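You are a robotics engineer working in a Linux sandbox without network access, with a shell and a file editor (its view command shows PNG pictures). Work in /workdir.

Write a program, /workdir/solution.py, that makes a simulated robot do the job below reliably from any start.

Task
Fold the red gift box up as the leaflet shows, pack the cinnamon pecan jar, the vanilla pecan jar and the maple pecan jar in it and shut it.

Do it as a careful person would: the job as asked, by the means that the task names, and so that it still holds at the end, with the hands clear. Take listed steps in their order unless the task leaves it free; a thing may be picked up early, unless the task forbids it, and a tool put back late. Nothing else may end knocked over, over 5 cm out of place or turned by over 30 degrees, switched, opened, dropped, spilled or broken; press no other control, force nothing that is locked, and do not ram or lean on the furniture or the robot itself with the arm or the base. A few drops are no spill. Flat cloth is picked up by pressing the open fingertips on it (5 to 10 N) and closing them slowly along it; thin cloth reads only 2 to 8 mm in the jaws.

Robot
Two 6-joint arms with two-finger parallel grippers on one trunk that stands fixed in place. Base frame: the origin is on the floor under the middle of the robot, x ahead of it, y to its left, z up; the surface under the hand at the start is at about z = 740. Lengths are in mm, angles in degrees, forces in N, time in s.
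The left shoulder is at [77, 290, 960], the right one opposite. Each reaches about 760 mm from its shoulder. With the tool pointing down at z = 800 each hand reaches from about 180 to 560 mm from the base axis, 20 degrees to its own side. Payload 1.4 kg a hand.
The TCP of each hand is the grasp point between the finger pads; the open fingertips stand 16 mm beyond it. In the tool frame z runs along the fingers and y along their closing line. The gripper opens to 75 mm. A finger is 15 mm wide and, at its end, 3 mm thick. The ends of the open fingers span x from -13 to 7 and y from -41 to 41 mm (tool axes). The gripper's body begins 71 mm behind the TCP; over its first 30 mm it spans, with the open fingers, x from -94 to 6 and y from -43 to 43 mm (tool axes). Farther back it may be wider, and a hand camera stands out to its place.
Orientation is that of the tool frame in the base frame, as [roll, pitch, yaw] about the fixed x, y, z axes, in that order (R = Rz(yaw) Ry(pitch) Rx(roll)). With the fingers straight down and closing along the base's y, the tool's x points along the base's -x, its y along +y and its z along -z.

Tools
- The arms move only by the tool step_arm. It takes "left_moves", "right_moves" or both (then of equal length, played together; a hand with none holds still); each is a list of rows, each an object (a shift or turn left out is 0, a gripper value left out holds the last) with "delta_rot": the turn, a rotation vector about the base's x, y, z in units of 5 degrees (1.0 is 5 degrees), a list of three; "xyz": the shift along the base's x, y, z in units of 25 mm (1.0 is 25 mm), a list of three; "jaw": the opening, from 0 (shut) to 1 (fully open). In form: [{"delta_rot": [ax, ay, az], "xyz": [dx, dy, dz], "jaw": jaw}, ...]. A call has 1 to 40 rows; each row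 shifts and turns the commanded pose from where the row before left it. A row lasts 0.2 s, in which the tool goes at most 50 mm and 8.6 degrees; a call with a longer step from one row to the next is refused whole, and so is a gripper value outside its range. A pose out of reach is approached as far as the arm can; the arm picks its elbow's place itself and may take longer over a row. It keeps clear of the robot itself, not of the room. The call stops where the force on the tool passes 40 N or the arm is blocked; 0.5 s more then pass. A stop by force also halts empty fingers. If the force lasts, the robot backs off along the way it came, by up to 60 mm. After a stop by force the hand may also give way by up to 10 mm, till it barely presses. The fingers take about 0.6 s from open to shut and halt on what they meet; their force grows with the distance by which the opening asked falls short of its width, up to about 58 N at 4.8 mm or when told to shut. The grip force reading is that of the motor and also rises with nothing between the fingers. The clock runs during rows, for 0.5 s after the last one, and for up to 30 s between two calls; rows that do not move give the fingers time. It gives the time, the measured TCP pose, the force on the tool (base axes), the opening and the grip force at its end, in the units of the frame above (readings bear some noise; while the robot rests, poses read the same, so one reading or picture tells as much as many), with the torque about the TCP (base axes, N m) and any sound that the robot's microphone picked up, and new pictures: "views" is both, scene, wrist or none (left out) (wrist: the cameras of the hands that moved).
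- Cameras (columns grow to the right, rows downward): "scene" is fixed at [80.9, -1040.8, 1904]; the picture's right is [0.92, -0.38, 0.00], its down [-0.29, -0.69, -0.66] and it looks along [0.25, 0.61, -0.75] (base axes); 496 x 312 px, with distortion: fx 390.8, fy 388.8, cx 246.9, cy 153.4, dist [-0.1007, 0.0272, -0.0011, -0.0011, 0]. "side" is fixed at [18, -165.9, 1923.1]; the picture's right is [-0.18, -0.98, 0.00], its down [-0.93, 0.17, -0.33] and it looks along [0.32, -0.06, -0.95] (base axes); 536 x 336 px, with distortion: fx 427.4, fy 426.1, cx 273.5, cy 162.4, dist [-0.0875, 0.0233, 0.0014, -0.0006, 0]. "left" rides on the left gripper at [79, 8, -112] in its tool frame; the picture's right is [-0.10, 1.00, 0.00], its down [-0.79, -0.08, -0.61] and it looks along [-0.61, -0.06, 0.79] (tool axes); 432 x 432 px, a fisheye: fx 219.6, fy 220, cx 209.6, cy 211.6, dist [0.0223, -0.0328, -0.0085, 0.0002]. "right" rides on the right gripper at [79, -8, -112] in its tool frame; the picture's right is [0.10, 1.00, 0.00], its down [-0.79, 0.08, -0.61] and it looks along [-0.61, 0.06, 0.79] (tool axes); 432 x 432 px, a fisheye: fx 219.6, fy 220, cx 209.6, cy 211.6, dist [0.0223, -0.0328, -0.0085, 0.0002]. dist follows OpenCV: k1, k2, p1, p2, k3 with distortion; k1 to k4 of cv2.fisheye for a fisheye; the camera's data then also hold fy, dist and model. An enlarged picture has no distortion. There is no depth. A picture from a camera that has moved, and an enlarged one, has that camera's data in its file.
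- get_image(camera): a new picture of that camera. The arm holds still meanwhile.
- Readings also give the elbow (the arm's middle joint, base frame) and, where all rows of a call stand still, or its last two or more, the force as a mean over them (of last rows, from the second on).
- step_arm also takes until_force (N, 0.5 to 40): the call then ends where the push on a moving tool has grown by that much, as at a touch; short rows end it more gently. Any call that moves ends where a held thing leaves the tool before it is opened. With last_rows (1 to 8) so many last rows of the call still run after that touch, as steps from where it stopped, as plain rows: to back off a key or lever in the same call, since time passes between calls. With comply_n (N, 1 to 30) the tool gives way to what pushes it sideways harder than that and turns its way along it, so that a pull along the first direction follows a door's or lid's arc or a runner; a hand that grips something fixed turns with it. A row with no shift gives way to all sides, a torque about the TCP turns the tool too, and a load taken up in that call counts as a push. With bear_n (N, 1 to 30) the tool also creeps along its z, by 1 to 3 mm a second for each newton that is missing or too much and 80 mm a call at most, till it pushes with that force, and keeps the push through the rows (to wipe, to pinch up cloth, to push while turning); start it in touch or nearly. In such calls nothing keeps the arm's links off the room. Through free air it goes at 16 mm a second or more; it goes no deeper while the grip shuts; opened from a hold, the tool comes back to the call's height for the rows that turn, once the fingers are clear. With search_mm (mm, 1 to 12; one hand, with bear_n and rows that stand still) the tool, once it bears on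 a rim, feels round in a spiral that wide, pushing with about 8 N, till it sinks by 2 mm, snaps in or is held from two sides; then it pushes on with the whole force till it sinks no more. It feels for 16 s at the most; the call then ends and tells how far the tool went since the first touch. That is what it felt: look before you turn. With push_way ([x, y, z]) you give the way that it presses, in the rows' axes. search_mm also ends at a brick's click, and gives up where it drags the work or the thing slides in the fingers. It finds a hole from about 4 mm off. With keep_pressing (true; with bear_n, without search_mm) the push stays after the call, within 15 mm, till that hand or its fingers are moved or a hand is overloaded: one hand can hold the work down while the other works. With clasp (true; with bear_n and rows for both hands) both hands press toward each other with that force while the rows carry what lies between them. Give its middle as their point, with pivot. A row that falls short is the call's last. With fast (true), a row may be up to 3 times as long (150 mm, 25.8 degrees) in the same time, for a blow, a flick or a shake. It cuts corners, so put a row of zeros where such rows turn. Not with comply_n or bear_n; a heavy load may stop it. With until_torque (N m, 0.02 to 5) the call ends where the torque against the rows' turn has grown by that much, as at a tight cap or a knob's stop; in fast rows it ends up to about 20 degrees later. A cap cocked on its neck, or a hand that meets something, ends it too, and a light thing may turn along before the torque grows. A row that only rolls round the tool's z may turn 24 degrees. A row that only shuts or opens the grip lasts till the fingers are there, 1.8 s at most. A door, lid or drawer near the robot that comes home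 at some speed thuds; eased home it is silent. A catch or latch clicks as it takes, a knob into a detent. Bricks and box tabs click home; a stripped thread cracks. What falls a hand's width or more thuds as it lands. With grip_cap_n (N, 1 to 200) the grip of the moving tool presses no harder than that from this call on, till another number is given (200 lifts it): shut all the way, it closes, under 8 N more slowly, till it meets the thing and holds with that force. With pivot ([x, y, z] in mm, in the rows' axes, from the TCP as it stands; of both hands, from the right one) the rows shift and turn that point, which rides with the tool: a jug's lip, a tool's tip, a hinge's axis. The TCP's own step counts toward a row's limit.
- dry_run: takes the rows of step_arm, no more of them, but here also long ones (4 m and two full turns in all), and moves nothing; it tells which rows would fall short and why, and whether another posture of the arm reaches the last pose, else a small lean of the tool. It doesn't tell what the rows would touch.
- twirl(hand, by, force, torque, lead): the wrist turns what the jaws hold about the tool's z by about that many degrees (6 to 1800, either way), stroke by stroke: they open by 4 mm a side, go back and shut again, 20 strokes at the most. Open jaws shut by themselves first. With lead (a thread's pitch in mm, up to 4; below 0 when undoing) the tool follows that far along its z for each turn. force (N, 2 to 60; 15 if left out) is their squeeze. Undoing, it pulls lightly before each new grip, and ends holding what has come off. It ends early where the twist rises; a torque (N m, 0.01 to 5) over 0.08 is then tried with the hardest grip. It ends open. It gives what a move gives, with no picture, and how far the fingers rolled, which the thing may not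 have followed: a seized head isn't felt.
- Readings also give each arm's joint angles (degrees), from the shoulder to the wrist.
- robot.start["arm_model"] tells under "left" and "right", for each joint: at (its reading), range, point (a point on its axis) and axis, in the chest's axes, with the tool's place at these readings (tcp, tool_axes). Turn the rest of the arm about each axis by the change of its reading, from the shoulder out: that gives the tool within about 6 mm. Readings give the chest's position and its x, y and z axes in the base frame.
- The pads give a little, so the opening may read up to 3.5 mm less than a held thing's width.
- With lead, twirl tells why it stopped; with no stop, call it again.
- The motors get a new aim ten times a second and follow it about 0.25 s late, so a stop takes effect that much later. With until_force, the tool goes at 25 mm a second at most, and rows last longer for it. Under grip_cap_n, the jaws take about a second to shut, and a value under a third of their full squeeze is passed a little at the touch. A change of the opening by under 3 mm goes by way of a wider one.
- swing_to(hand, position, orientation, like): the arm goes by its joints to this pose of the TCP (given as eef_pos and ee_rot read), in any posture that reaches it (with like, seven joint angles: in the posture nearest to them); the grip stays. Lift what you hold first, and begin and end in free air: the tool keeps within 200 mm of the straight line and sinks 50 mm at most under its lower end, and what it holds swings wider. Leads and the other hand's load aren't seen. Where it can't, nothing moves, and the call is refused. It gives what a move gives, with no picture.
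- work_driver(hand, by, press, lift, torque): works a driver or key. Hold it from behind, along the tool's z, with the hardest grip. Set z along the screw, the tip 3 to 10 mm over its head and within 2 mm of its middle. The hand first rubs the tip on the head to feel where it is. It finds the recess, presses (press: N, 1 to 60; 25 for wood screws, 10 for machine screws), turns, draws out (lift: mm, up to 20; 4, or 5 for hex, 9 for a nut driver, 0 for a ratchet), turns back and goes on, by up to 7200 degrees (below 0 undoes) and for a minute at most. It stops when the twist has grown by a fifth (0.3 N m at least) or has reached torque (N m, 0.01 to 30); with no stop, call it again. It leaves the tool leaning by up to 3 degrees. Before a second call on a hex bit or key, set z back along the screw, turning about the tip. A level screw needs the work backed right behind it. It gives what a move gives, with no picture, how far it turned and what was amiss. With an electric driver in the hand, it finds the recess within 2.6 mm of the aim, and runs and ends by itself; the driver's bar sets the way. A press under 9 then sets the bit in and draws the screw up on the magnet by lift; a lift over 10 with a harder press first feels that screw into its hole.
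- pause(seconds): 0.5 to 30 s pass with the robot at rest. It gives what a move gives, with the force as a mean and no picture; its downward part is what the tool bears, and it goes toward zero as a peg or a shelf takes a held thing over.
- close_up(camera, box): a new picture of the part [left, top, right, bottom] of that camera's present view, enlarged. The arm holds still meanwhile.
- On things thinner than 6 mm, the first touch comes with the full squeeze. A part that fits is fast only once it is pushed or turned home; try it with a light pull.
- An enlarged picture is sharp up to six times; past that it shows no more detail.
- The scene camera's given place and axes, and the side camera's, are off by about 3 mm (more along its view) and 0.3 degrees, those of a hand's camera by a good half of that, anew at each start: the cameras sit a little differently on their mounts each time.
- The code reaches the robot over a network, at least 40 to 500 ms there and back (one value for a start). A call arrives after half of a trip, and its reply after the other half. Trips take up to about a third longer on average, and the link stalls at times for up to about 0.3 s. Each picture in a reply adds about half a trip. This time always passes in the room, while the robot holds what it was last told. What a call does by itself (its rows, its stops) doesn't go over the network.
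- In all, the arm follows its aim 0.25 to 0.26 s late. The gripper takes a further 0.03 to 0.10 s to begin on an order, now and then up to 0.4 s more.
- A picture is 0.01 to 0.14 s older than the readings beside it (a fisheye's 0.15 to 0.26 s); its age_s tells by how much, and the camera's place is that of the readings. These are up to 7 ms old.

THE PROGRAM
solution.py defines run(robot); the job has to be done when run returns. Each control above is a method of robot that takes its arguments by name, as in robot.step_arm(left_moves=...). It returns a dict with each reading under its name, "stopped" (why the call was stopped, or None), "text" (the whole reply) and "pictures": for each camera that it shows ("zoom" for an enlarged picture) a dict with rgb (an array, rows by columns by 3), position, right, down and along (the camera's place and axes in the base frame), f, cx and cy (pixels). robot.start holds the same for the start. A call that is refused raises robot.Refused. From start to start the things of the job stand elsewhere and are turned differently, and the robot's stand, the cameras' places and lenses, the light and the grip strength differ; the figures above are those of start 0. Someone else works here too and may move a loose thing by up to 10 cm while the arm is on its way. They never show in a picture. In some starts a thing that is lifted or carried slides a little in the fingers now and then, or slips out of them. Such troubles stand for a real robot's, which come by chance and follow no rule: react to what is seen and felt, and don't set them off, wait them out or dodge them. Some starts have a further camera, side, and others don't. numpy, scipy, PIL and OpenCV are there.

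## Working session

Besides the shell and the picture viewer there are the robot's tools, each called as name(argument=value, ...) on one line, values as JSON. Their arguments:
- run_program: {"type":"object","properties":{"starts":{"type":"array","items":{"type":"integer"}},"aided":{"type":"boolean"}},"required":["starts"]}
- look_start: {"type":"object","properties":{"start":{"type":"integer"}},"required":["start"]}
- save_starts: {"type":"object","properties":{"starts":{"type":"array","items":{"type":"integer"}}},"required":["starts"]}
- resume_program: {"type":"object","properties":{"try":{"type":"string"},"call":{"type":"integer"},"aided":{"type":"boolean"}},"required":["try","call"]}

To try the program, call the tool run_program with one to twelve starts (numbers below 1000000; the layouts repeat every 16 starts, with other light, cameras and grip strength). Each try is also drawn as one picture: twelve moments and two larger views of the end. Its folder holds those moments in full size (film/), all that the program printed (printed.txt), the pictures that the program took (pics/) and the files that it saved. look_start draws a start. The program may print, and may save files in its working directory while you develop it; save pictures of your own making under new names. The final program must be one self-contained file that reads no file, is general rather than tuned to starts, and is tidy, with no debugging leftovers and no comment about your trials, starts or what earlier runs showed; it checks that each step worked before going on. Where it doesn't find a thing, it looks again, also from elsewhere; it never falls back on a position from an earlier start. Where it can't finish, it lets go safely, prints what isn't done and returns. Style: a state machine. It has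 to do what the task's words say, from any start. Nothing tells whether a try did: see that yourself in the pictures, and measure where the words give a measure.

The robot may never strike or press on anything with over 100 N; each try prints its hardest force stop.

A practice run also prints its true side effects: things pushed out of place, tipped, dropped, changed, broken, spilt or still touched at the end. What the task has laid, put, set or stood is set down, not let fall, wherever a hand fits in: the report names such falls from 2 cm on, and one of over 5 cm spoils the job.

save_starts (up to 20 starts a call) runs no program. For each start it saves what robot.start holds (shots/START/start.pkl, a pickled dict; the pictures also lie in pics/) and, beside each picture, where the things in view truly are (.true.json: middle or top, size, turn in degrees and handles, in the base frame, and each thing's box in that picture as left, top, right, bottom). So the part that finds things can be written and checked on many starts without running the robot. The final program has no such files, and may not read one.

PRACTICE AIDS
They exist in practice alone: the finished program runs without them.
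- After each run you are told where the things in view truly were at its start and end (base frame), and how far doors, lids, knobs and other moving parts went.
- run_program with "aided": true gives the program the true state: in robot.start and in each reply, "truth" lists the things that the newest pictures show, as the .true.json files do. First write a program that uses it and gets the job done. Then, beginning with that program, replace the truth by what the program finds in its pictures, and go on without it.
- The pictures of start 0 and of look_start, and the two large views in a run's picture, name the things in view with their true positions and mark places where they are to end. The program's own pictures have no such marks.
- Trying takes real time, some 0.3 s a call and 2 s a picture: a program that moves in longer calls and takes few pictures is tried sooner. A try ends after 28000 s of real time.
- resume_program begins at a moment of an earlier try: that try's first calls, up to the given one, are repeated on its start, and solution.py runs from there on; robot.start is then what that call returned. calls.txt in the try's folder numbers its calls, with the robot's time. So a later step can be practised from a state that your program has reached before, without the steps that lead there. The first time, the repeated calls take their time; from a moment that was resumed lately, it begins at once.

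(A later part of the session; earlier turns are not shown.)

```bash
cd /workdir && cat src/i_job.py && cat dev/hooks.py
```

```text
# ---------------------------------------------------------------- the state machine

class Job:
    """Each state checks what the last look showed, does one thing, looks, and names the next state."""
    # state: (what is not done if it fails, how often it may run, the creases that it moves)
    STATES = {
        'find_blank': ('finding the box', 3, ()),
        'map_table': ('finding the jars', 3, ()),
        'clear_jars': ('putting the jars out of the way', 9, ()),
        'place_blank': ('bringing the blank to the work place', 9, ()),
        'front_wall': ('raising the front wall', 16, ('front', *both(front_ear=0))),
        'front_ears': ('folding the front ears in', 6, ('front', *both(front_ear=0))),
        'back_ears': ('folding the back ears in', 22, (*both(back_ear=0),)),
        'side_walls': ('raising the side walls', 14, (*both(outer=0, inner=0),)),
        'lock_left': ('locking the left wall', 6, ('back', *both(outer=0, inner=0))),
        'lock_right': ('locking the right wall', 4, ('outerR', 'innerR')),
        'pack_jars': ('packing the jars', 12, ()),
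        'fold_wings': ('folding the lid wings in', 8, ('lid', *both(wing=0))),
        'shut_lid': ('shutting the lid', 9, ('lid', 'flap')),
    }

    def __init__(self, robot):
        self.rig = Rig(robot)
        self.table = self.work = None
        self.jars, self.packed, self.locked = {}, {}, []
        self.visits = Counter()

    def find_blank(self):
        """Finds the blank, and learns the hands' errors by looking at it from several postures."""
        rig = self.rig
        rig.go({hand: [goal(Place(0, 0, 0), hand, (340, 110 + 40 * self.visits['find_blank'], 190), jaw=75)]
                for hand in rig.hands})
        fixed, views = rig.fixed_views(), [rig.view(hand) for hand in rig.hands]
        box = search_box(fixed + views, Box(0, 0, 0))
        fit = fit_outline([align_view(view, box) for view in views] + fixed, box, spreads(box, 20),
                          [(15, 5)] * 2 + [(3, 0.3)] * len(fixed), (16, 12, 8, 5, 3, 3))
        if min(fit.hits[:2]) < 80:
            raise Trouble('the blank is not to be seen')
        for hand, *sighting in zip(rig.hands, views, fit.views, fit.covariances):
            hand.learn(*sighting)
        seen(rig, rig.hands, views, box, fit, [1, 1], 20, ())  #dev
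        rig.box = fit.box
        middle = Place(0, rig.box.world((60, 0, 0))[1] / 2, 0)
        for point, *attitude in (((330, 100, 80), 30, 0, -50), ((400, 130, 80), 10, 30, 20),
                                 ((280, 150, 80), -15, -15, -20), ((330, 140, 80), 0, 0, -80)):
            rig.go({hand: [goal(middle, hand, point, *attitude)] for hand in rig.hands})
            views = [rig.view(hand) for hand in rig.hands]
            if rig.measure(rig.hands, views, rig.box, 0, view_spread=(10, 3)) is None:
                raise Trouble('the blank is not where it was')
        return 'map_table'

    def survey(self):
        """Views of the whole table from above; the stands change from one survey to the next."""
        rig, views = self.rig, []
        self.visits['survey'] += 1
        shift = (0, 35, -35)[self.visits['survey'] % 3 - 1]
        for point, *attitude in (((370, 230 + shift, 215), 0, 18, 0), ((330, 400 + shift, 200), 0, 0, -20),
                                 ((430, 340 - shift, 200), 10, 15, -50)):
            rig.go({hand: [goal(Place(0, 0, 0), hand, point, *attitude, jaw=75)] for hand in rig.hands})
            views += [rig.view(hand) for hand in rig.hands]
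        self.jars = {jar: spot for jar, spot in find_jars(views).items() if jar not in self.packed}
        surveyed(self, views)  #dev
        self.note_packed(self.jars)
        return views

    def map_table(self):
        views = self.rig.watch() + self.survey()
        if len(self.jars) < len(JARS):
            return 'map_table'
        views += self.rig.fixed_views()
        self.table = TableMap(views, self.rig.box, self.jars)
        self.work = choose_work_place(self.table)
        mapped(self, views)  #dev
        return 'clear_jars'

    def jar_setting(self, jar):
        """The hand on a jar's side, the jar's spot and those of the other jars on the table."""
        spot = self.jars[jar]
        others = [other for name, other in self.jars.items() if name != jar]
        return self.rig.left if spot[1] > 0 else self.rig.right, spot, others

    def put_aside(self, jar, poses):
        hand, spot, others = self.jar_setting(jar)
        take, put = plan_parking(self.rig, hand, spot, self.table, others, poses)
        note('park', jar, take.place.pose, put.place.pose, take.lean)  #dev
        del self.jars[jar]
        park_jar(self.rig, jar, take, put, self.table, others)
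        self.jars[jar] = put.place.pose[:2]
        step_aside(self.rig, hand)

    def clear_jars(self):
        if len(self.jars) < len(JARS):
            self.survey()
            return 'clear_jars'
        poses = plan_slide(self.table, self.rig.box, self.work)
        for jar in JARS:
            hand, spot, others = self.jar_setting(jar)
            if in_the_way([spot], poses)[0] or not plan_grasp(self.rig, hand, spot, PACK_LEAN, self.table, others):
                self.put_aside(jar, poses)
                return 'clear_jars'
        self.rig.watch()
        return 'place_blank'

    def slide_to(self, place, tolerance=(22, 25, 8)):
        """Slides the blank toward the place unless it lies there, and tells whether it did."""
        rig = self.rig
        if (np.abs(rig.box.pose - place.pose) < tolerance).all():
            return False
        slide_blank(rig, plan_slide(self.table, rig.box, place))
        rig.watch()
        return True

    def place_blank(self):
        return 'place_blank' if self.slide_to(self.work, (12, 15, 6)) else 'front_wall'

    def make_room(self, hand):
        """Takes the other hand out of this one's way."""
        other = self.rig.other(hand)
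        self.rig.travel({other: goal(self.rig.box, other, (0, 275, 110), 10)}, 110)

    def front_wall(self):
        rig, hinge = self.rig, front_hinge(self.rig, np.interp(self.rig.box.x, (410, 450), (3, 10)))
        if hinge.angle > min(85, 91 - 2 * self.visits['push_over']):
            return 'front_ears'
        if self.slide_to(self.work):
            pass
        elif hinge.angle < 12:
            self.make_room(hinge.hand)
            pry(rig, [hinge], 40)
        elif hinge.angle < 38:
            self.make_room(hinge.hand)
            clamp(rig, [hinge])
            bend_up(rig, hinge)
        else:
            holder = rig.other(hinge.hand)
            rig.approach({holder: goal(rig.box, holder, (38, 62, 13), 20, 10)}, 90)
            rig.land([holder], 10, 27)
            self.visits['push_over'] += 1
            push_over(rig, [front_hinge(rig, 20)], 158, 18)
            rig.watch({'front': 84, **both(front_ear=-25)})
        return 'front_wall'

    def front_ears(self):
        if self.rig.box.least('front_ear') > 72:
            return 'back_ears'
        if not self.slide_to(self.work, (45, 35, 8)):
            twist_front_ears(self.rig, ear_place(self.work))
            self.rig.watch({'front': self.rig.box['front'], **both(front_ear=85)})
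        return 'front_ears'

    def back_ears(self):
        rig = self.rig
        if rig.box.least('back_ear') > 80:
            return 'side_walls'
        hinges = [ear_hinge(rig, hand, 22) for hand in rig.hands]
        hinge = next((hinge for hinge in hinges if hinge.angle < 40), None)
        if self.slide_to(ear_place(self.work)):
            pass
        elif not hinge:
            push_over(rig, hinges, 172)
            rig.watch(both(back_ear=95))
        elif hinge.angle < 12:
            hinge = ear_hinge(rig, hinge.hand, 12, crossed=hinge.hand.side * rig.box.y < -65)
            self.make_room(hinge.hand)
            pry(rig, [hinge], 90)
        else:
            self.make_room(hinge.hand)
            clamp(rig, [hinge])
            bend_up(rig, hinge)
        return 'back_ears'

    def side_walls(self):
        rig = self.rig
        hinges = [side_hinge(rig, hand) for hand in rig.hands if rig.box['outer' + hand.tag] < 20]
        flat = [hinge for hinge in hinges if hinge.angle < 12]
        if self.slide_to(ear_place(self.work), (30, 30, 8)):
            pass
        elif flat:
            pry(rig, flat, 90)
        elif hinges:
            clamp(rig, hinges)
            bend_sides(rig, hinges)
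            rig.watch(both(outer=38, inner=22))
        else:
            return 'lock_left'
        return 'side_walls'

    def lock(self, hand):
        """Locks that hand's side while the other hand holds the box."""
        rig = self.rig
        roll_side(rig, hand)
        self.locked.append(hand)
        folds = {'outer': 90, 'top': 85, 'inner': 94, 'front_ear': 89.5, 'back_ear': 89.5}
        rig.box = rig.box.folded({'front': 87, 'back': 83, **{name + hand.tag: folds[name] for name in folds}})
        leave_walls(rig, rig.hands)
        rig.watch({name: rig.box[name] for name in ('back', 'front')})

    def lock_left(self):
        if self.rig.left in self.locked:
            return 'lock_right'
        if not self.slide_to(ear_place(self.work), (30, 30, 8)):
            raise_back_wall(self.rig, MIDDLE)
            self.rig.glance([self.rig.left], {})
            self.lock(self.rig.left)
        return 'lock_left'

    def lock_right(self):
        if self.rig.right in self.locked:
            return 'pack_jars'
        take_walls(self.rig, [self.rig.left])
        carry(self.rig, [self.rig.left], MIDDLE)
        self.rig.glance(self.rig.hands, {})
        self.lock(self.rig.right)
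        return 'lock_right'

    def carry_to(self, place):
        """Takes the standing box to the place unless it stands there, and tells whether it did."""
        rig = self.rig
        if (np.abs(rig.box.pose - place.pose) < (17, 27, 7)).all():
            return False
        take_walls(rig, rig.hands)
        carry(rig, rig.hands, place)
        leave_walls(rig, rig.hands)
        rig.watch()
        return True

    def note_packed(self, spots):
        """Counts as packed those of the jars at these spots that stand in the box."""
        for jar, spot in list(spots.items()):
            x, y, _ = self.rig.box.local((*spot, TABLE))
            if self.locked and abs(x) < 45 and abs(y) < 85:
                self.packed[jar] = y
                self.jars.pop(jar, None)
        note('packed', self.packed)  #dev

    def look_inside(self):
        views, box = self.rig.watch(), self.rig.box
        lids = [lid for view in views
                for lid in find_lids(view, box.pose[:2] - 130, box.pose[:2] + 130, JAR_HEIGHT + 3, 1.5)]
        self.note_packed({lid.jar: lid.spot for lid in sorted(lids, key=lambda lid: lid.score)})
        return views

    def pack_jars(self):
        rig = self.rig
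        jar = next((jar for jar in JARS if jar not in self.packed), None)
        if not jar:
            return 'fold_wings'
        if jar not in self.jars:
            self.survey()
            self.look_inside()
        elif not self.carry_to(MIDDLE):
            hand, spot, others = self.jar_setting(jar)
            grasp = plan_grasp(rig, hand, spot, PACK_LEAN, self.table, others)
            step_aside(rig, rig.other(hand))
            if not grasp:
                self.put_aside(jar, [rig.box.pose])
                return 'pack_jars'
            slot = max(SLOTS[::hand.side], key=lambda slot: min([35] + [abs(slot - y) for y in self.packed.values()]))
            del self.jars[jar]
            pack_jar(rig, jar, grasp, slot)
            if covers_card(self.look_inside(), rig.box.world((0, slot, JAR_HEIGHT + 3))):
                self.packed.setdefault(jar, slot)
        return 'pack_jars'

    def fold_wings(self):
        rig = self.rig
        if rig.box.least('wing') > 85:
            return 'shut_lid'
        creased = rig.box.least('wing') > 38
        if self.carry_to(LID_PLACE if creased else MIDDLE):
            pass
        elif creased:
            squeeze_wings(rig)
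            rig.watch({'lid': 2, **both(wing=93)})
        else:
            crease_wings(rig, LID_PLACE)
            rig.watch({'lid': 2, **both(wing=47)})
        return 'fold_wings'

    def shut_lid(self):
        rig, box = self.rig, self.rig.box
        slope = 180 - box['back'] - box['lid']
        if slope < 6 and box['flap'] > 70:
            return 'done'
        if slope < 22 and box['flap'] > 70:
            step_aside(rig, rig.right)
            press_lid(rig, rig.left, box['lid'] - 25)
            rig.watch({'lid': 96, 'flap': 82})
        elif self.carry_to(LID_PLACE):
            pass
        elif box['flap'] < 42:
            crease_flap(rig)
            rig.watch({'lid': 2, 'flap': 55})
        else:
            step_aside(rig, rig.right)
            self.visits['tuck'] += 1
            tuck(rig, rig.left, 95 + 4 * self.visits['tuck'])
            rig.watch({'lid': 96, 'flap': 82})
        return 'shut_lid'

    def let_go(self):
        """Sets down a jar that a hand still holds, opens the fingers and draws the hands back."""
        rig = self.rig
        for hand in rig.hands:
            with contextlib.suppress(Trouble):
                if hand.goal.jaw == 0 and hand.opening > 36:
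                    rig.shift([hand], (TABLE + GRASP_HEIGHT - hand.goal.position[2]) * UP, step=8, until_force=12)
            with contextlib.suppress(Trouble):
                rig.shift([hand], jaw=min(hand.opening + 16, 75), push=ZERO, grip_cap_n=200)
                rig.shift([hand], 15 * UP - 35 * hand.goal.axes[:, 2], step=15)

    def recover(self, state):
        """After a trouble: lets go and looks at the box afresh."""
        self.let_go()
        if self.rig.box and state != 'find_blank':
            fixed = [name + hand.tag for name in ('outer', 'inner') for hand in self.locked]
            self.rig.watch({name: self.rig.box[name] for name in self.STATES[state][2] if name not in fixed})

    def run(self, state='find_blank'):
        """Runs the states; gives the one that could not be finished, or 'done'."""
        troubled = False
        while state != 'done' and self.visits[state] < self.STATES[state][1]:
            enter(self, state, troubled)  #dev
            self.visits[state] += 1
            try:
                if troubled:
                    self.recover(state)
                state, troubled = getattr(self, state)(), False
            except (Trouble, self.rig.robot.Refused) as trouble:
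                print(f'{self.STATES[state][0]}: {trouble}')
                troubled = True
        if troubled:
            self.let_go()
        return state


def run(robot):
    state = Job(robot).run()
    if state != 'done':
        steps = [step for step, _, _ in Job.STATES.values()]
        print('Not done:', ', '.join(steps[list(Job.STATES).index(state):]))

# ---- dev hooks
import pickle, time, os, traceback, builtins
np.set_printoptions(precision=1, suppress=True, linewidth=200)
LOG = open('log.txt', 'w'); G = type('G', (), {})
def note(*a): LOG.write('  ' + ' '.join(str(np.round(x, 1)) if isinstance(x, (list, np.ndarray)) else str(x) for x in a) + '\n'); LOG.flush()
def print(*a): note('!!', ' '.join(map(str, a))[:130])
NAMES = {'front wall': 'front', 'back wall': 'back', 'lid': 'lid', 'tuck flap': 'flap'}
for _a, _b in (('left', 'L'), ('right', 'R')):
    NAMES.update({_a + ' ' + k: v + _b for k, v in {'outer wall': 'outer', 'wall top': 'top', 'inner wall': 'inner', 'front ear': 'front_ear', 'back ear': 'back_ear', 'lid wing': 'wing'}.items()})
def ints(v): return ','.join('%d' % round(x) for x in v)
def short(k): return k.replace('front_ear', 'fe').replace('back_ear', 'be')
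class Spy:
    def __init__(s, robot): s._r = robot; s.start = robot.start; s.Refused = robot.Refused; s.n = 0; s.T = {}; s.t = 0; s.note(robot.start)
    def note(s, r):
        s.t = r.get('time') or s.t
        for t in r.get('truth') or []: s.T[t['name']] = t
        for line in (r.get('text') or '').split('\n'):
            if 'heard' in line or line and not line.startswith(('taken', 'time', 'left_', 'right_', 'chest', 'left joints', 'right joints', 'truth', 'stops so far')) and 'picture' not in line[:40] and 'times; it has' not in line: note(' >', s.n, line.replace('out of reach, approached as far as the arm can', 'OOR').split(' (the readings')[0][:150])
    def __getattr__(s, k):
        def f(**kw):
            if k == 'step_arm': s.T = {}
            r = getattr(s._r, k)(**kw); s.n += 1; s.note(r); return r
        return f
    def angles(s): return {NAMES[k[13:]]: t['now'] for k, t in s.T.items() if k[13:] in NAMES}
    def pose(s):
        t = s.T.get('red gift box'); return t and vec(t['centre'][0], t['centre'][1], wrap(t['yaw'] + 90), t['tilt'])
def slim(v): return dict(rgb=cv2.imencode('.png', v.rgb.astype('u1'))[1], position=v.position, right=v.axes[:, 0], down=v.axes[:, 1], along=v.axes[:, 2], f=v.focal[0], fy=v.focal[1], cx=v.centre[0], cy=v.centre[1], model='fisheye' if v.fisheye else 'x', dist=v.distortion)
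def shot(tag, v, box=None):
    im = v.rgb.astype('u1')[..., ::-1].copy()
    if box is not None:
        for u in v.project(outline_of(box)): cv2.circle(im, (int(round(u[0])), int(round(u[1]))), 0, (255, 255, 0))
    cv2.imwrite('%04d_%s.jpg' % (G.spy.n, tag.replace(' ', '-')), im)
def seen(rig, hands, views, prior, fit, good, slide, loose):
    sp = G.spy; A = sp.angles(); p = sp.pose(); b = fit.box
    for t in 'LR':
        if 'inner' + t in A: A['inner' + t] += A.pop('top' + t, b['top' + t]) - b['top' + t]
    an = ' '.join('%s=%d%s' % (short(k), round(b[k]), '/%d' % round(A[k]) if k in A else '') for k in CREASES if k in loose or k in A and abs(A[k] - b[k]) > 5)
    hs = ' '.join('%s%d/%.2f%s' % (h.tag, n, overlap([v], b), '(%s)' % ints(h.learnt[:3]) if g else 'BAD') for h, n, v, g in zip(hands, fit.hits, fit.views, good))
    note(sp.n, 'look' if slide else 'aim', ints(b.pose) if slide else '', '' if p is None else 'err %s%s' % (ints(wrap(b.pose - p[:3])), ' tilt %d' % p[3] if p[3] > 1.5 else ''), hs, an)
    pickle.dump(([slim(v) for v in views], prior.pose, prior.angles, slide, list(loose), p, A), open('%04d_fit.pkl' % sp.n, 'wb'))
    for h, v in zip(hands, fit.views): shot(('look' if slide else 'aim') + h.tag, v, b)
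def tell(hands, tag, camera=None):
    rig = G.job.rig; box = rig.box; o = ''
    for h in rig.hands if hands is rig else hands:
        p, R = h.pose(); p = p + R @ TIP
        o += ' | %s %s e %s F %s o%.1f' % (h.tag, ints(box.local(p)), ints((p - h.goal.position - h.goal.axes @ TIP) @ box.axes), ints(h.force @ box.axes), h.opening)
    if camera: shot(tag, rig.view(camera)); o += ' ' + ' '.join('%s=%d' % (k, v) for k, v in G.spy.angles().items() if k in ('lid', 'flap', 'back', 'front', 'top' + camera.tag))
    note(G.spy.n, tag + o)
def probe(hand, tag):
    sp = G.spy; rig = G.job.rig
    for c in ('scene', 'side'):
        if c not in sp.start['pictures']: continue
        v = View(sp.start['pictures'][c]); p = rig.box.world((0, 50 * hand.side, 40)); u = v.project(p); r = 120 * v.focal[0] / np.linalg.norm(p - v.position)
        try: shot(tag + '_' + c, View(sp.close_up(camera=c, box=[int(x) for x in (*(u - r), *(u + r))])['pictures']['zoom']))
        except Exception as e: note(repr(e))
    shot(tag, rig.view(hand)); rig.view(rig.other(hand)); A = sp.angles(); p = sp.pose()
    tell([hand], tag + ' ' + ' '.join('%s=%d' % (short(k), round(A[k])) for k in ('front', 'back', *(n + hand.tag for n in ('outer', 'top', 'inner'))) if k in A) + ('' if p is None else ' @' + ints(p)))
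def snap(tag, at=(0, 0, 40), size=110):
    sp = G.spy; rig = G.job.rig
    if not SAVED: return
    for c in ('scene', 'side'):
        try:
            v = View(sp.get_image(camera=c)['pictures'][c]) if c not in G.cams else G.cams[c]; G.cams[c] = v
            p = rig.box.world(at); u = v.project(p); r = size * v.focal[0] / np.linalg.norm(p - v.position)
            shot(tag + '_' + c, View(sp.close_up(camera=c, box=[int(x) for x in (*(u - r), *(u + r))])['pictures']['zoom']))
        except Exception as e: pass
    for h in rig.hands: shot(tag + '_' + h.tag, rig.view(h))
    tell(rig, tag); p = sp.pose(); note('   true', '' if p is None else ints(p), ' '.join('%s=%d' % (short(k), round(v)) for k, v in sorted(sp.angles().items())))
G.cams = {}; Hand.mount = ZERO
def true_jar(jar):
    t = G.spy.T.get(jar + ' pecan jar'); return ints(t['centre']) if t else '?'
def seen_jar(rig, jar, view, spot, lids):
    note(G.spy.n, jar, 'at', ints(spot), 'true', true_jar(jar), 'seen', ' '.join('%s %s %.2f' % (l.jar, ints(l.spot), l.score) for l in lids)); shot('jar', view); pickle.dump((slim(view), spot), open('%04d_jar.pkl' % G.spy.n, 'wb'))
def surveyed(job, views):
    note(G.spy.n, 'jars', ' '.join('%s %s (%s)' % (j, ints(s), true_jar(j)) for j, s in job.jars.items())); pickle.dump([slim(v) for v in views], open('%04d_survey.pkl' % G.spy.n, 'wb'))
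def mapped(job, views):
    pickle.dump(([slim(v) for v in views], job.rig.box.pose, job.jars), open('map.pkl', 'wb'))
    t = job.table; im = np.dstack([t.inland > 0, (t.inland > 0) & (t.free > 0), (t.inland > 0) & (t.free > 0)]).astype('u1') * 200
    for b, c in ((job.rig.box, (0, 0, 255)), (Box(*job.work.pose), (0, 128, 0))): im[tuple(t.cells(outline_of(b)[:, :2]).T)] = c
    for s in job.jars.values(): cv2.circle(im, tuple(int(v) for v in t.cells(s)[::-1]), 6, (0, 128, 255))
    cv2.imwrite('map.png', im[::-1, ::-1]); note('work', job.work.pose, 'front', t.front)
class Stop(BaseException): pass
def enter(job, state, troubled):
    LOG.write('# %d %s t=%d real=%d\n' % (G.spy.n, state, G.spy.t, time.time() - G.t0)); LOG.flush()
    job.rig.robot = None; pickle.dump((job, state, troubled, G.spy.n), open('s%d.pkl' % G.spy.n, 'wb')); job.rig.robot = G.spy
    if troubled:
        G.troubles += 1
        for h in job.rig.hands: shot('trouble' + h.tag, job.rig.view(h))
        shot('trouble', View(G.spy.get_image(camera='scene')['pictures']['scene'])); tell(job.rig, 'trouble')
    if state == UNTIL or G.troubles > TROUBLES: raise Stop
def run(robot):
    _dog.start(); import sys, types; _m = types.ModuleType('x'); _m.__dict__.update(globals()); sys.modules['<run_path>'] = sys.modules['sol'] = _m
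    sp = G.spy = Spy(robot); G.t0 = time.time(); G.troubles = 0; state = 'find_blank'; troubled = False
    if SAVED:
        job, state, troubled, sp.n = pickle.load(open('/workdir/runs/%s.pkl' % SAVED, 'rb')); job.rig.robot = sp; job.rig.take(sp.pause(seconds=.5)); job.visits.clear()
    else: job = Job(sp); job.rig.fixed_cameras = ['scene']
    G.job = job
    try:
        if troubled: job.recover(state)
        state = job.run(state)
    except Stop: state = 'stopped'
    except Exception: note(traceback.format_exc()); state = 'crashed'
    LOG.write('# END %s t=%d real=%d cpu=%d\n' % (state, sp.t, time.time() - G.t0, time.process_time())); LOG.flush()
```

run_program(starts=[0,1,2,3,4,5,6,8,11,12,13,14], aided=true)

```text
start 0: the program ran to its end; ended at 666 s after 538 calls; force stops 0; side effects: none; picture: runs/076_start0/film.png
truly, at the start (base frame, mm): red gift box middle [343.0, -43.0, 741.0], turned -79.0 degrees; cinnamon pecan jar middle [578.0, 121.0, 761.0], turned -10.0 degrees; red gift box inside top [347.0, -42.0, 743.0], turned -79.0 degrees; vanilla pecan jar middle [331.0, 439.0, 761.0], turned -167.0 degrees; maple pecan jar middle [287.0, -488.0, 761.0], turned -29.0 degrees; red gift box left wall top middle [311.0, 126.0, 741.0], turned to 0.0 degrees (shut 90.0, open 0.0); red gift box left outer wall middle [318.0, 91.0, 741.0], turned to -0.0 degrees (shut 90.0, open 0.0); red gift box left inner wall middle [305.0, 161.0, 741.0], turned to 0.0 degrees (shut 90.0, open 0.0); red gift box right front ear middle [281.0, -182.0, 741.0], turned to -0.0 degrees (shut 90.0, open 0.0); red gift box front wall middle [256.0, -60.0, 741.0], turned to 0.0 degrees (shut 90.0, open 0.0); red gift box right outer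 wall middle [369.0, -176.0, 741.0], turned to -0.0 degrees (shut 90.0, open 0.0); red gift box left back ear middle [406.0, 96.0, 741.0], turned to 0.0 degrees (shut 90.0, open 0.0); red gift box left front ear middle [234.0, 63.0, 741.0], turned to -0.0 degrees (shut 90.0, open 0.0); red gift box right wall top middle [376.0, -212.0, 741.0], turned to 0.0 degrees (shut 90.0, open 0.0); red gift box right back ear middle [453.0, -149.0, 741.0], turned to 0.0 degrees (shut 90.0, open 0.0); red gift box back wall middle [431.0, -26.0, 741.0], turned to -0.0 degrees (shut 90.0, open 0.0)
truly, at the end (base frame, mm): red gift box middle [403.0, 15.0, 741.0], turned -90.0 degrees; cinnamon pecan jar middle [398.0, -38.0, 764.0], turned -58.0 degrees; red gift box inside top [407.0, 15.0, 743.0], turned -90.0 degrees; maple pecan jar middle [395.0, 67.0, 764.0], turned 63.0 degrees; red gift box right wall top middle [402.0, -86.0, 807.0], turned to 84.1 degrees (shut 90.0, open 0.0); red gift box left wall top middle [403.0, 115.0, 807.0], turned to 80.5 degrees (shut 90.0, open 0.0); red gift box right lid wing middle [411.0, -76.0, 782.0], turned to 92.2 degrees (shut 90.0, open 0.0); red gift box left lid wing middle [411.0, 106.0, 782.0], turned to 91.9 degrees (shut 90.0, open 0.0); red gift box right outer wall middle [402.0, -89.0, 774.0], turned to 89.5 degrees (shut 90.0, open 0.0); red gift box left outer wall middle [403.0, 118.0, 774.0], turned to 89.6 degrees (shut 90.0, open 0.0); red gift box right front ear middle [368.0, -85.0, 775.0], turned to 89.4 degrees (shut 90.0, open 0.0); red gift box left front ear middle [368.0, 115.0, 775.0], turned to 89.5 degrees (shut 90.0, open 0.0); red gift box left inner wall middle [403.0, 111.0, 776.0], turned to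 98.8 degrees (shut 90.0, open 0.0); red gift box right inner wall middle [402.0, -82.0, 775.0], turned to 95.3 degrees (shut 90.0, open 0.0); red gift box left back ear middle [438.0, 115.0, 775.0], turned to 89.5 degrees (shut 90.0, open 0.0); red gift box right back ear middle [437.0, -85.0, 775.0], turned to 89.4 degrees (shut 90.0, open 0.0)
truly, parts that move: red gift box left wall top turns from 90 (shut) to 0 (open) degrees: 0 at the start, -1.9 to 83.9 on the way, 80.5 at the end; red gift box left outer wall turns from 90 (shut) to 0 (open) degrees: -0 at the start, -0.4 to 90.5 on the way, 89.6 at the end; red gift box left inner wall turns from 90 (shut) to 0 (open) degrees: 0 at the start, 0 to 126.9 on the way, 98.8 at the end; red gift box right front ear turns from 90 (shut) to 0 (open) degrees: -0 at the start, -78.4 to 158.8 on the way, 89.4 at the end; red gift box front wall turns from 90 (shut) to 0 (open) degrees: 0 at the start, 0 to 161.6 on the way, 84 at the end; red gift box right outer wall turns from 90 (shut) to 0 (open) degrees: -0 at the start, -0.6 to 90.4 on the way, 89.5 at the end; red gift box left back ear turns from 90 (shut) to 0 (open) degrees: 0 at the start, 0 to 172 on the way, 89.5 at the end; red gift box left front ear turns from 90 (shut) to 0 (open) degrees: -0 at the start, -78.4 to 159.6 on the way, 89.5 at the end

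start 1: the program ran to its end; ended at 88 s after 82 calls; force stops 0; side effects: none; picture: runs/076_start1/film.png
truly, at the start (base frame, mm): red gift box middle [404.0, -176.0, 741.0], turned -65.0 degrees; cinnamon pecan jar middle [677.0, 51.0, 761.0], turned -100.0 degrees; red gift box inside top [408.0, -174.0, 743.0], turned -65.0 degrees; vanilla pecan jar middle [485.0, 178.0, 761.0], turned 94.0 degrees; maple pecan jar middle [304.0, -457.0, 761.0], turned 18.0 degrees; red gift box front wall middle [324.0, -214.0, 741.0], turned to 0.0 degrees (shut 90.0, open 0.0); red gift box right front ear middle [378.0, -327.0, 741.0], turned to -0.0 degrees (shut 90.0, open 0.0); large flame ring middle [305.0, 230.0, 749.0], turned -81.0 degrees; red gift box left front ear middle [271.0, -101.0, 741.0], turned to -0.0 degrees (shut 90.0, open 0.0); red gift box right outer wall middle [462.0, -299.0, 741.0], turned to -0.0 degrees (shut 90.0, open 0.0); red gift box left outer wall middle [346.0, -53.0, 741.0], turned to -0.0 degrees (shut 90.0, open 0.0); red gift box back wall middle [485.0, -138.0, 741.0], turned to -0.0 degrees (shut 90.0, open 0.0); red gift box right wall top middle [478.0, -331.0, 741.0], turned to 0.0 degrees (shut 90.0, open 0.0); red gift box left wall top middle [330.0, -21.0, 741.0], turned to 0.0 degrees (shut 90.0, open 0.0); red gift box right back ear middle [537.0, -251.0, 741.0], turned to 0.0 degrees (shut 90.0, open 0.0); red gift box right inner wall middle [493.0, -363.0, 741.0], turned to 0.0 degrees (shut 90.0, open 0.0)
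truly, at the end (base frame, mm): red gift box middle [404.0, -176.0, 741.0], turned -65.0 degrees; cinnamon pecan jar middle [677.0, 51.0, 761.0], turned -100.0 degrees; red gift box inside top [408.0, -174.0, 743.0], turned -65.0 degrees; vanilla pecan jar middle [485.0, 178.0, 761.0], turned 94.0 degrees; maple pecan jar middle [304.0, -457.0, 761.0], turned 18.0 degrees; red gift box right front ear middle [378.0, -327.0, 741.0], turned to -0.0 degrees (shut 90.0, open 0.0); red gift box right outer wall middle [462.0, -299.0, 741.0], turned to -0.0 degrees (shut 90.0, open 0.0); red gift box front wall middle [324.0, -214.0, 741.0], turned to 0.0 degrees (shut 90.0, open 0.0); red gift box left inner wall middle [315.0, 11.0, 741.0], turned to 0.0 degrees (shut 90.0, open 0.0); red gift box left back ear middle [429.0, -26.0, 741.0], turned to 0.0 degrees (shut 90.0, open 0.0); red gift box right wall top middle [478.0, -331.0, 741.0], turned to 0.0 degrees (shut 90.0, open 0.0); red gift box left wall top middle [330.0, -21.0, 741.0], turned to 0.0 degrees (shut 90.0, open 0.0); red gift box left outer wall middle [346.0, -53.0, 741.0], turned to -0.0 degrees (shut 90.0, open 0.0); red gift box right inner wall middle [493.0, -363.0, 741.0], turned to 0.0 degrees (shut 90.0, open 0.0); red gift box left lid wing middle [514.0, 4.0, 741.0], turned to 0.0 degrees (shut 90.0, open 0.0); red gift box right back ear middle [537.0, -251.0, 741.0], turned to 0.0 degrees (shut 90.0, open 0.0)
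truly, parts that move: red gift box front wall turns from 90 (shut) to 0 (open) degrees: 0 at the start, 0 to 0 on the way, 0 at the end; red gift box right front ear turns from 90 (shut) to 0 (open) degrees: -0 at the start, -0 to -0 on the way, -0 at the end; red gift box left front ear turns from 90 (shut) to 0 (open) degrees: -0 at the start, -0 to -0 on the way, -0 at the end; red gift box right outer wall turns from 90 (shut) to 0 (open) degrees: -0 at the start, -0 to -0 on the way, -0 at the end; red gift box left outer wall turns from 90 (shut) to 0 (open) degrees: -0 at the start, -0 to -0 on the way, -0 at the end; red gift box back wall turns from 90 (shut) to 0 (open) degrees: -0 at the start, -0 to -0 on the way, -0 at the end; red gift box right wall top turns from 90 (shut) to 0 (open) degrees: 0 at the start, 0 to 0 on the way, 0 at the end; red gift box left wall top turns from 90 (shut) to 0 (open) degrees: 0 at the start, 0 to 0 on the way, 0 at the end

start 2: the program ran to its end; ended at 760 s after 557 calls; force stops 0; side effects: none; picture: runs/076_start2/film.png
truly, at the start (base frame, mm): red gift box middle [456.0, -58.0, 741.0], turned -68.0 degrees; cinnamon pecan jar middle [566.0, 189.0, 761.0], turned -119.0 degrees; red gift box inside top [459.0, -57.0, 743.0], turned -68.0 degrees; vanilla pecan jar middle [601.0, 280.0, 761.0], turned 19.0 degrees; maple pecan jar middle [438.0, -367.0, 761.0], turned -153.0 degrees; red gift box front wall middle [373.0, -91.0, 741.0], turned to 0.0 degrees (shut 90.0, open 0.0); red gift box right front ear middle [420.0, -207.0, 741.0], turned to -0.0 degrees (shut 90.0, open 0.0); red gift box left front ear middle [328.0, 26.0, 741.0], turned to -0.0 degrees (shut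 90.0, open 0.0); large flame ring middle [405.0, 330.0, 749.0], turned -81.0 degrees; red gift box right outer wall middle [506.0, -185.0, 741.0], turned to -0.0 degrees (shut 90.0, open 0.0); red gift box left outer wall middle [406.0, 68.0, 741.0], turned to -0.0 degrees (shut 90.0, open 0.0); red gift box right wall top middle [519.0, -218.0, 741.0], turned to 0.0 degrees (shut 90.0, open 0.0); red gift box left wall top middle [392.0, 102.0, 741.0], turned to 0.0 degrees (shut 90.0, open 0.0); red gift box back wall middle [539.0, -26.0, 741.0], turned to -0.0 degrees (shut 90.0, open 0.0); red gift box right inner wall middle [532.0, -251.0, 741.0], turned to 0.0 degrees (shut 90.0, open 0.0); red gift box left inner wall middle [380.0, 134.0, 741.0], turned to 0.0 degrees (shut 90.0, open 0.0)
truly, at the end (base frame, mm): red gift box middle [405.0, 25.0, 741.0], turned -90.0 degrees; cinnamon pecan jar middle [396.0, -27.0, 764.0], turned 179.0 degrees; red gift box inside top [409.0, 25.0, 743.0], turned -90.0 degrees; vanilla pecan jar middle [396.0, 27.0, 764.0], turned -53.0 degrees; maple pecan jar middle [396.0, 81.0, 764.0], turned -75.0 degrees; red gift box left wall top middle [406.0, 125.0, 807.0], turned to 76.1 degrees (shut 90.0, open 0.0); red gift box right wall top middle [405.0, -75.0, 807.0], turned to 79.1 degrees (shut 90.0, open 0.0); red gift box left lid wing middle [408.0, 116.0, 780.0], turned to 92.2 degrees (shut 90.0, open 0.0); red gift box left outer wall middle [406.0, 128.0, 774.0], turned to 89.7 degrees (shut 90.0, open 0.0); red gift box left inner wall middle [406.0, 121.0, 776.0], turned to 103.1 degrees (shut 90.0, open 0.0); red gift box right lid wing middle [408.0, -66.0, 780.0], turned to 92.5 degrees (shut 90.0,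 open 0.0); red gift box left front ear middle [374.0, 125.0, 773.0], turned to 89.5 degrees (shut 90.0, open 0.0); red gift box right outer wall middle [405.0, -79.0, 774.0], turned to 89.7 degrees (shut 90.0, open 0.0); red gift box right inner wall middle [405.0, -72.0, 776.0], turned to 100.1 degrees (shut 90.0, open 0.0); red gift box left back ear middle [437.0, 125.0, 773.0], turned to 89.5 degrees (shut 90.0, open 0.0); red gift box right back ear middle [436.0, -76.0, 773.0], turned to 89.5 degrees (shut 90.0, open 0.0)
truly, parts that move: red gift box front wall turns from 90 (shut) to 0 (open) degrees: 0 at the start, 0 to 161.4 on the way, 90.3 at the end; red gift box right front ear turns from 90 (shut) to 0 (open) degrees: -0 at the start, -78.2 to 160 on the way, 89.5 at the end; red gift box left front ear turns from 90 (shut) to 0 (open) degrees: -0 at the start, -78.2 to 158.4 on the way, 89.5 at the end; red gift box right outer wall turns from 90 (shut) to 0 (open) degrees: -0 at the start, -0.2 to 90.5 on the way, 89.7 at the end; red gift box left outer wall turns from 90 (shut) to 0 (open) degrees: -0 at the start, -0.1 to 90.5 on the way, 89.7 at the end; red gift box right wall top turns from 90 (shut) to 0 (open) degrees: 0 at the start, -2.1 to 82.4 on the way, 79.1 at the end; red gift box left wall top turns from 90 (shut) to 0 (open) degrees: 0 at the start, -1.6 to 80.6 on the way, 76.1 at the end; red gift box back wall turns from 90 (shut) to 0 (open) degrees: -0 at the start, -0.4 to 90.6 on the way, 89.8 at the end

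start 3: the program ran to its end; ended at 830 s after 594 calls; force stops 0; side effects: none; picture: runs/076_start3/film.png
truly, at the start (base frame, mm): red gift box middle [339.0, -178.0, 742.0], turned -119.0 degrees; cinnamon pecan jar middle [541.0, 272.0, 761.0], turned 154.0 degrees; red gift box inside top [343.0, -180.0, 743.0], turned -119.0 degrees; vanilla pecan jar middle [431.0, 204.0, 761.0], turned 5.0 degrees; maple pecan jar middle [469.0, -355.0, 764.0], turned 96.0 degrees; red gift box right outer wall middle [274.0, -298.0, 741.0], turned to 0.0 degrees (shut 90.0, open 0.0); red gift box back wall middle [417.0, -221.0, 741.0], turned to -0.0 degrees (shut 90.0, open 0.0); red gift box right back ear middle [356.0, -330.0, 741.0], turned to 0.0 degrees (shut 90.0, open 0.0); red gift box right wall top middle [257.0, -329.0, 741.0], turned to -0.0 degrees (shut 90.0, open 0.0); red gift box front wall middle [261.0, -136.0, 742.0], turned to -0.0 degrees (shut 90.0, open 0.0); large flame ring middle [305.0, 230.0, 749.0], turned -81.0 degrees; red gift box right front ear middle [202.0, -246.0, 741.0], turned to 0.0 degrees (shut 90.0, open 0.0); red gift box left front ear middle [322.0, -27.0, 742.0], turned to -0.0 degrees (shut 90.0, open 0.0); red gift box right inner wall middle [240.0, -360.0, 742.0], turned to -0.0 degrees (shut 90.0, open 0.0); red gift box left inner wall middle [438.0, 3.0, 742.0], turned to -0.0 degrees (shut 90.0, open 0.0); red gift box left wall top middle [421.0, -28.0, 742.0], turned to -0.0 degrees (shut 90.0, open 0.0)
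truly, at the end (base frame, mm): red gift box middle [330.0, -83.0, 741.0], turned -91.0 degrees; cinnamon pecan jar middle [541.0, 272.0, 761.0], turned 154.0 degrees; red gift box inside top [334.0, -83.0, 743.0], turned -91.0 degrees; vanilla pecan jar middle [430.0, 298.0, 761.0], turned 14.0 degrees; maple pecan jar middle [297.0, -454.0, 761.0], turned 106.0 degrees; red gift box right lid wing middle [427.0, -201.0, 849.0], turned to -1.5 degrees (shut 90.0, open 0.0); red gift box left lid wing middle [431.0, 31.0, 849.0], turned to -0.2 degrees (shut 90.0, open 0.0); red gift box left wall top middle [332.0, 17.0, 807.0], turned to 84.3 degrees (shut 90.0, open 0.0); red gift box right inner wall middle [326.0, -284.0, 773.0], turned to 18.5 degrees (shut 90.0, open 0.0); red gift box right front ear middle [290.0, -193.0, 775.0], turned to 64.2 degrees (shut 90.0, open 0.0); red gift box left front ear middle [297.0, 18.0, 775.0], turned to 89.5 degrees (shut 90.0, open 0.0); red gift box left outer wall middle [332.0, 21.0, 774.0], turned to 89.6 degrees (shut 90.0, open 0.0); red gift box left inner wall middle [332.0, 14.0, 775.0], turned to 95.0 degrees (shut 90.0, open 0.0); red gift box right back ear middle [369.0, -200.0, 775.0], turned to 49.4 degrees (shut 90.0, open 0.0); red gift box left back ear middle [367.0, 16.0, 775.0], turned to 89.8 degrees (shut 90.0, open 0.0); red gift box right wall top middle [326.0, -253.0, 756.0], turned to -0.1 degrees (shut 90.0, open 0.0)
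truly, parts that move: red gift box right outer wall turns from 90 (shut) to 0 (open) degrees: 0 at the start, -0.2 to 78.1 on the way, 12.3 at the end; red gift box back wall turns from 90 (shut) to 0 (open) degrees: -0 at the start, -0.4 to 90.2 on the way, 83 at the end; red gift box right back ear turns from 90 (shut) to 0 (open) degrees: 0 at the start, 0 to 172 on the way, 49.4 at the end; red gift box right wall top turns from 90 (shut) to 0 (open) degrees: -0 at the start, -2.1 to 8.2 on the way, -0.1 at the end; red gift box front wall turns from 90 (shut) to 0 (open) degrees: -0 at the start, -0 to 161.3 on the way, 84.3 at the end; red gift box right front ear turns from 90 (shut) to 0 (open) degrees: 0 at the start, -77.5 to 158.6 on the way, 64.2 at the end; red gift box left front ear turns from 90 (shut) to 0 (open) degrees: -0 at the start, -77.5 to 159.6 on the way, 89.5 at the end; red gift box right inner wall turns from 90 (shut) to 0 (open) degrees: -0 at the start, -0 to 47.7 on the way, 18.5 at the end

start 4: the program ran to its end; ended at 786 s after 602 calls; force stops 0; side effects: none; picture: runs/076_start4/film.png
truly, at the start (base frame, mm): red gift box middle [312.0, 64.0, 741.0], turned -91.0 degrees; cinnamon pecan jar middle [411.0, 401.0, 761.0], turned 44.0 degrees; red gift box inside top [316.0, 64.0, 743.0], turned -91.0 degrees; vanilla pecan jar middle [394.0, 294.0, 761.0], turned -68.0 degrees; maple pecan jar middle [328.0, -422.0, 761.0], turned -39.0 degrees; red gift box left back ear middle [402.0, 187.0, 741.0], turned to 0.0 degrees (shut 90.0, open 0.0); red gift box left wall top middle [316.0, 236.0, 741.0], turned to 0.0 degrees (shut 90.0, open 0.0); red gift box left inner wall middle [316.0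, 271.0, 741.0], turned to 0.0 degrees (shut 90.0, open 0.0); red gift box left outer wall middle [315.0, 200.0, 741.0], turned to -0.0 degrees (shut 90.0, open 0.0); red gift box right outer wall middle [309.0, -72.0, 741.0], turned to -0.0 degrees (shut 90.0, open 0.0); red gift box right front ear middle [222.0, -59.0, 741.0], turned to -0.0 degrees (shut 90.0, open 0.0); red gift box right wall top middle [308.0, -108.0, 741.0], turned to 0.0 degrees (shut 90.0, open 0.0); red gift box left lid wing middle [491.0, 176.0, 741.0], turned to 0.0 degrees (shut 90.0, open 0.0); red gift box right inner wall middle [307.0, -143.0, 741.0], turned to 0.0 degrees (shut 90.0, open 0.0); red gift box left front ear middle [227.0, 191.0, 741.0], turned to -0.0 degrees (shut 90.0, open 0.0); red gift box right back ear middle [397.0, -63.0, 741.0], turned to 0.0 degrees (shut 90.0, open 0.0)
truly, at the end (base frame, mm): red gift box middle [405.0, 17.0, 741.0], turned -88.0 degrees; cinnamon pecan jar middle [407.0, -36.0, 764.0], turned -44.0 degrees; red gift box inside top [409.0, 17.0, 743.0], turned -88.0 degrees; vanilla pecan jar middle [404.0, 17.0, 764.0], turned -134.0 degrees; maple pecan jar middle [403.0, 73.0, 764.0], turned 35.0 degrees; red gift box right wall top middle [409.0, -83.0, 807.0], turned to 80.0 degrees (shut 90.0, open 0.0); red gift box left wall top middle [402.0, 117.0, 807.0], turned to 85.6 degrees (shut 90.0, open 0.0); red gift box left lid wing middle [409.0, 108.0, 780.0], turned to 92.5 degrees (shut 90.0, open 0.0); red gift box right lid wing middle [415.0, -74.0, 780.0], turned to 91.9 degrees (shut 90.0, open 0.0); red gift box left outer wall middle [402.0, 120.0, 774.0], turned to 89.6 degrees (shut 90.0, open 0.0); red gift box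 right outer wall middle [409.0, -87.0, 774.0], turned to 89.6 degrees (shut 90.0, open 0.0); red gift box right inner wall middle [409.0, -80.0, 776.0], turned to 99.3 degrees (shut 90.0, open 0.0); red gift box right front ear middle [376.0, -85.0, 774.0], turned to 89.5 degrees (shut 90.0, open 0.0); red gift box left inner wall middle [402.0, 113.0, 775.0], turned to 93.7 degrees (shut 90.0, open 0.0); red gift box left front ear middle [369.0, 116.0, 774.0], turned to 89.5 degrees (shut 90.0, open 0.0); red gift box left back ear middle [435.0, 118.0, 774.0], turned to 89.5 degrees (shut 90.0, open 0.0)
truly, parts that move: red gift box left back ear turns from 90 (shut) to 0 (open) degrees: 0 at the start, 0 to 172 on the way, 89.5 at the end; red gift box left wall top turns from 90 (shut) to 0 (open) degrees: 0 at the start, -2.5 to 89.1 on the way, 85.6 at the end; red gift box left inner wall turns from 90 (shut) to 0 (open) degrees: 0 at the start, 0 to 129.1 on the way, 93.7 at the end; red gift box left outer wall turns from 90 (shut) to 0 (open) degrees: -0 at the start, -0.3 to 90.6 on the way, 89.6 at the end; red gift box right outer wall turns from 90 (shut) to 0 (open) degrees: -0 at the start, -0.2 to 90.5 on the way, 89.6 at the end; red gift box right front ear turns from 90 (shut) to 0 (open) degrees: -0 at the start, -75.9 to 159.1 on the way, 89.5 at the end; red gift box right wall top turns from 90 (shut) to 0 (open) degrees: 0 at the start, -3.2 to 83.5 on the way, 80 at the end; red gift box left lid wing turns from 90 (shut) to 0 (open) degrees: 0 at the start, -4.2 to 172 on the way, 92.5 at the end

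start 5: the program ran to its end; ended at 890 s after 542 calls; force stops 0; side effects: none; picture: runs/076_start5/film.png
truly, at the start (base frame, mm): red gift box middle [454.0, 1.0, 741.0], turned -59.0 degrees; cinnamon pecan jar middle [509.0, 403.0, 761.0], turned -41.0 degrees; red gift box inside top [457.0, 3.0, 743.0], turned -59.0 degrees; vanilla pecan jar middle [291.0, 416.0, 761.0], turned -32.0 degrees; maple pecan jar middle [290.0, -205.0, 761.0], turned -138.0 degrees; red gift box left inner wall middle [346.0, 178.0, 741.0], turned to 0.0 degrees (shut 90.0, open 0.0); red gift box left wall top middle [365.0, 148.0, 741.0], turned to 0.0 degrees (shut 90.0, open 0.0); large flame ring middle [255.0, 330.0, 749.0], turned -81.0 degrees; red gift box left outer wall middle [383.0, 117.0, 741.0], turned to -0.0 degrees (shut 90.0, open 0.0); red gift box left back ear middle [464.0, 153.0, 741.0], turned to 0.0 degrees (shut 90.0, open 0.0); red gift box left front ear middle [314.0, 62.0, 741.0], turned to -0.0 degrees (shut 90.0, open 0.0); red gift box front wall middle [378.0, -45.0, 741.0], turned to 0.0 degrees (shut 90.0, open 0.0); red gift box left lid wing middle [545.0, 192.0, 741.0], turned to 0.0 degrees (shut 90.0, open 0.0); red gift box right front ear middle [443.0, -151.0, 741.0], turned to -0.0 degrees (shut 90.0, open 0.0); red gift box back wall middle [530.0, 47.0, 741.0], turned to -0.0 degrees (shut 90.0, open 0.0); red gift box right outer wall middle [524.0, -115.0, 741.0], turned to -0.0 degrees (shut 90.0, open 0.0)
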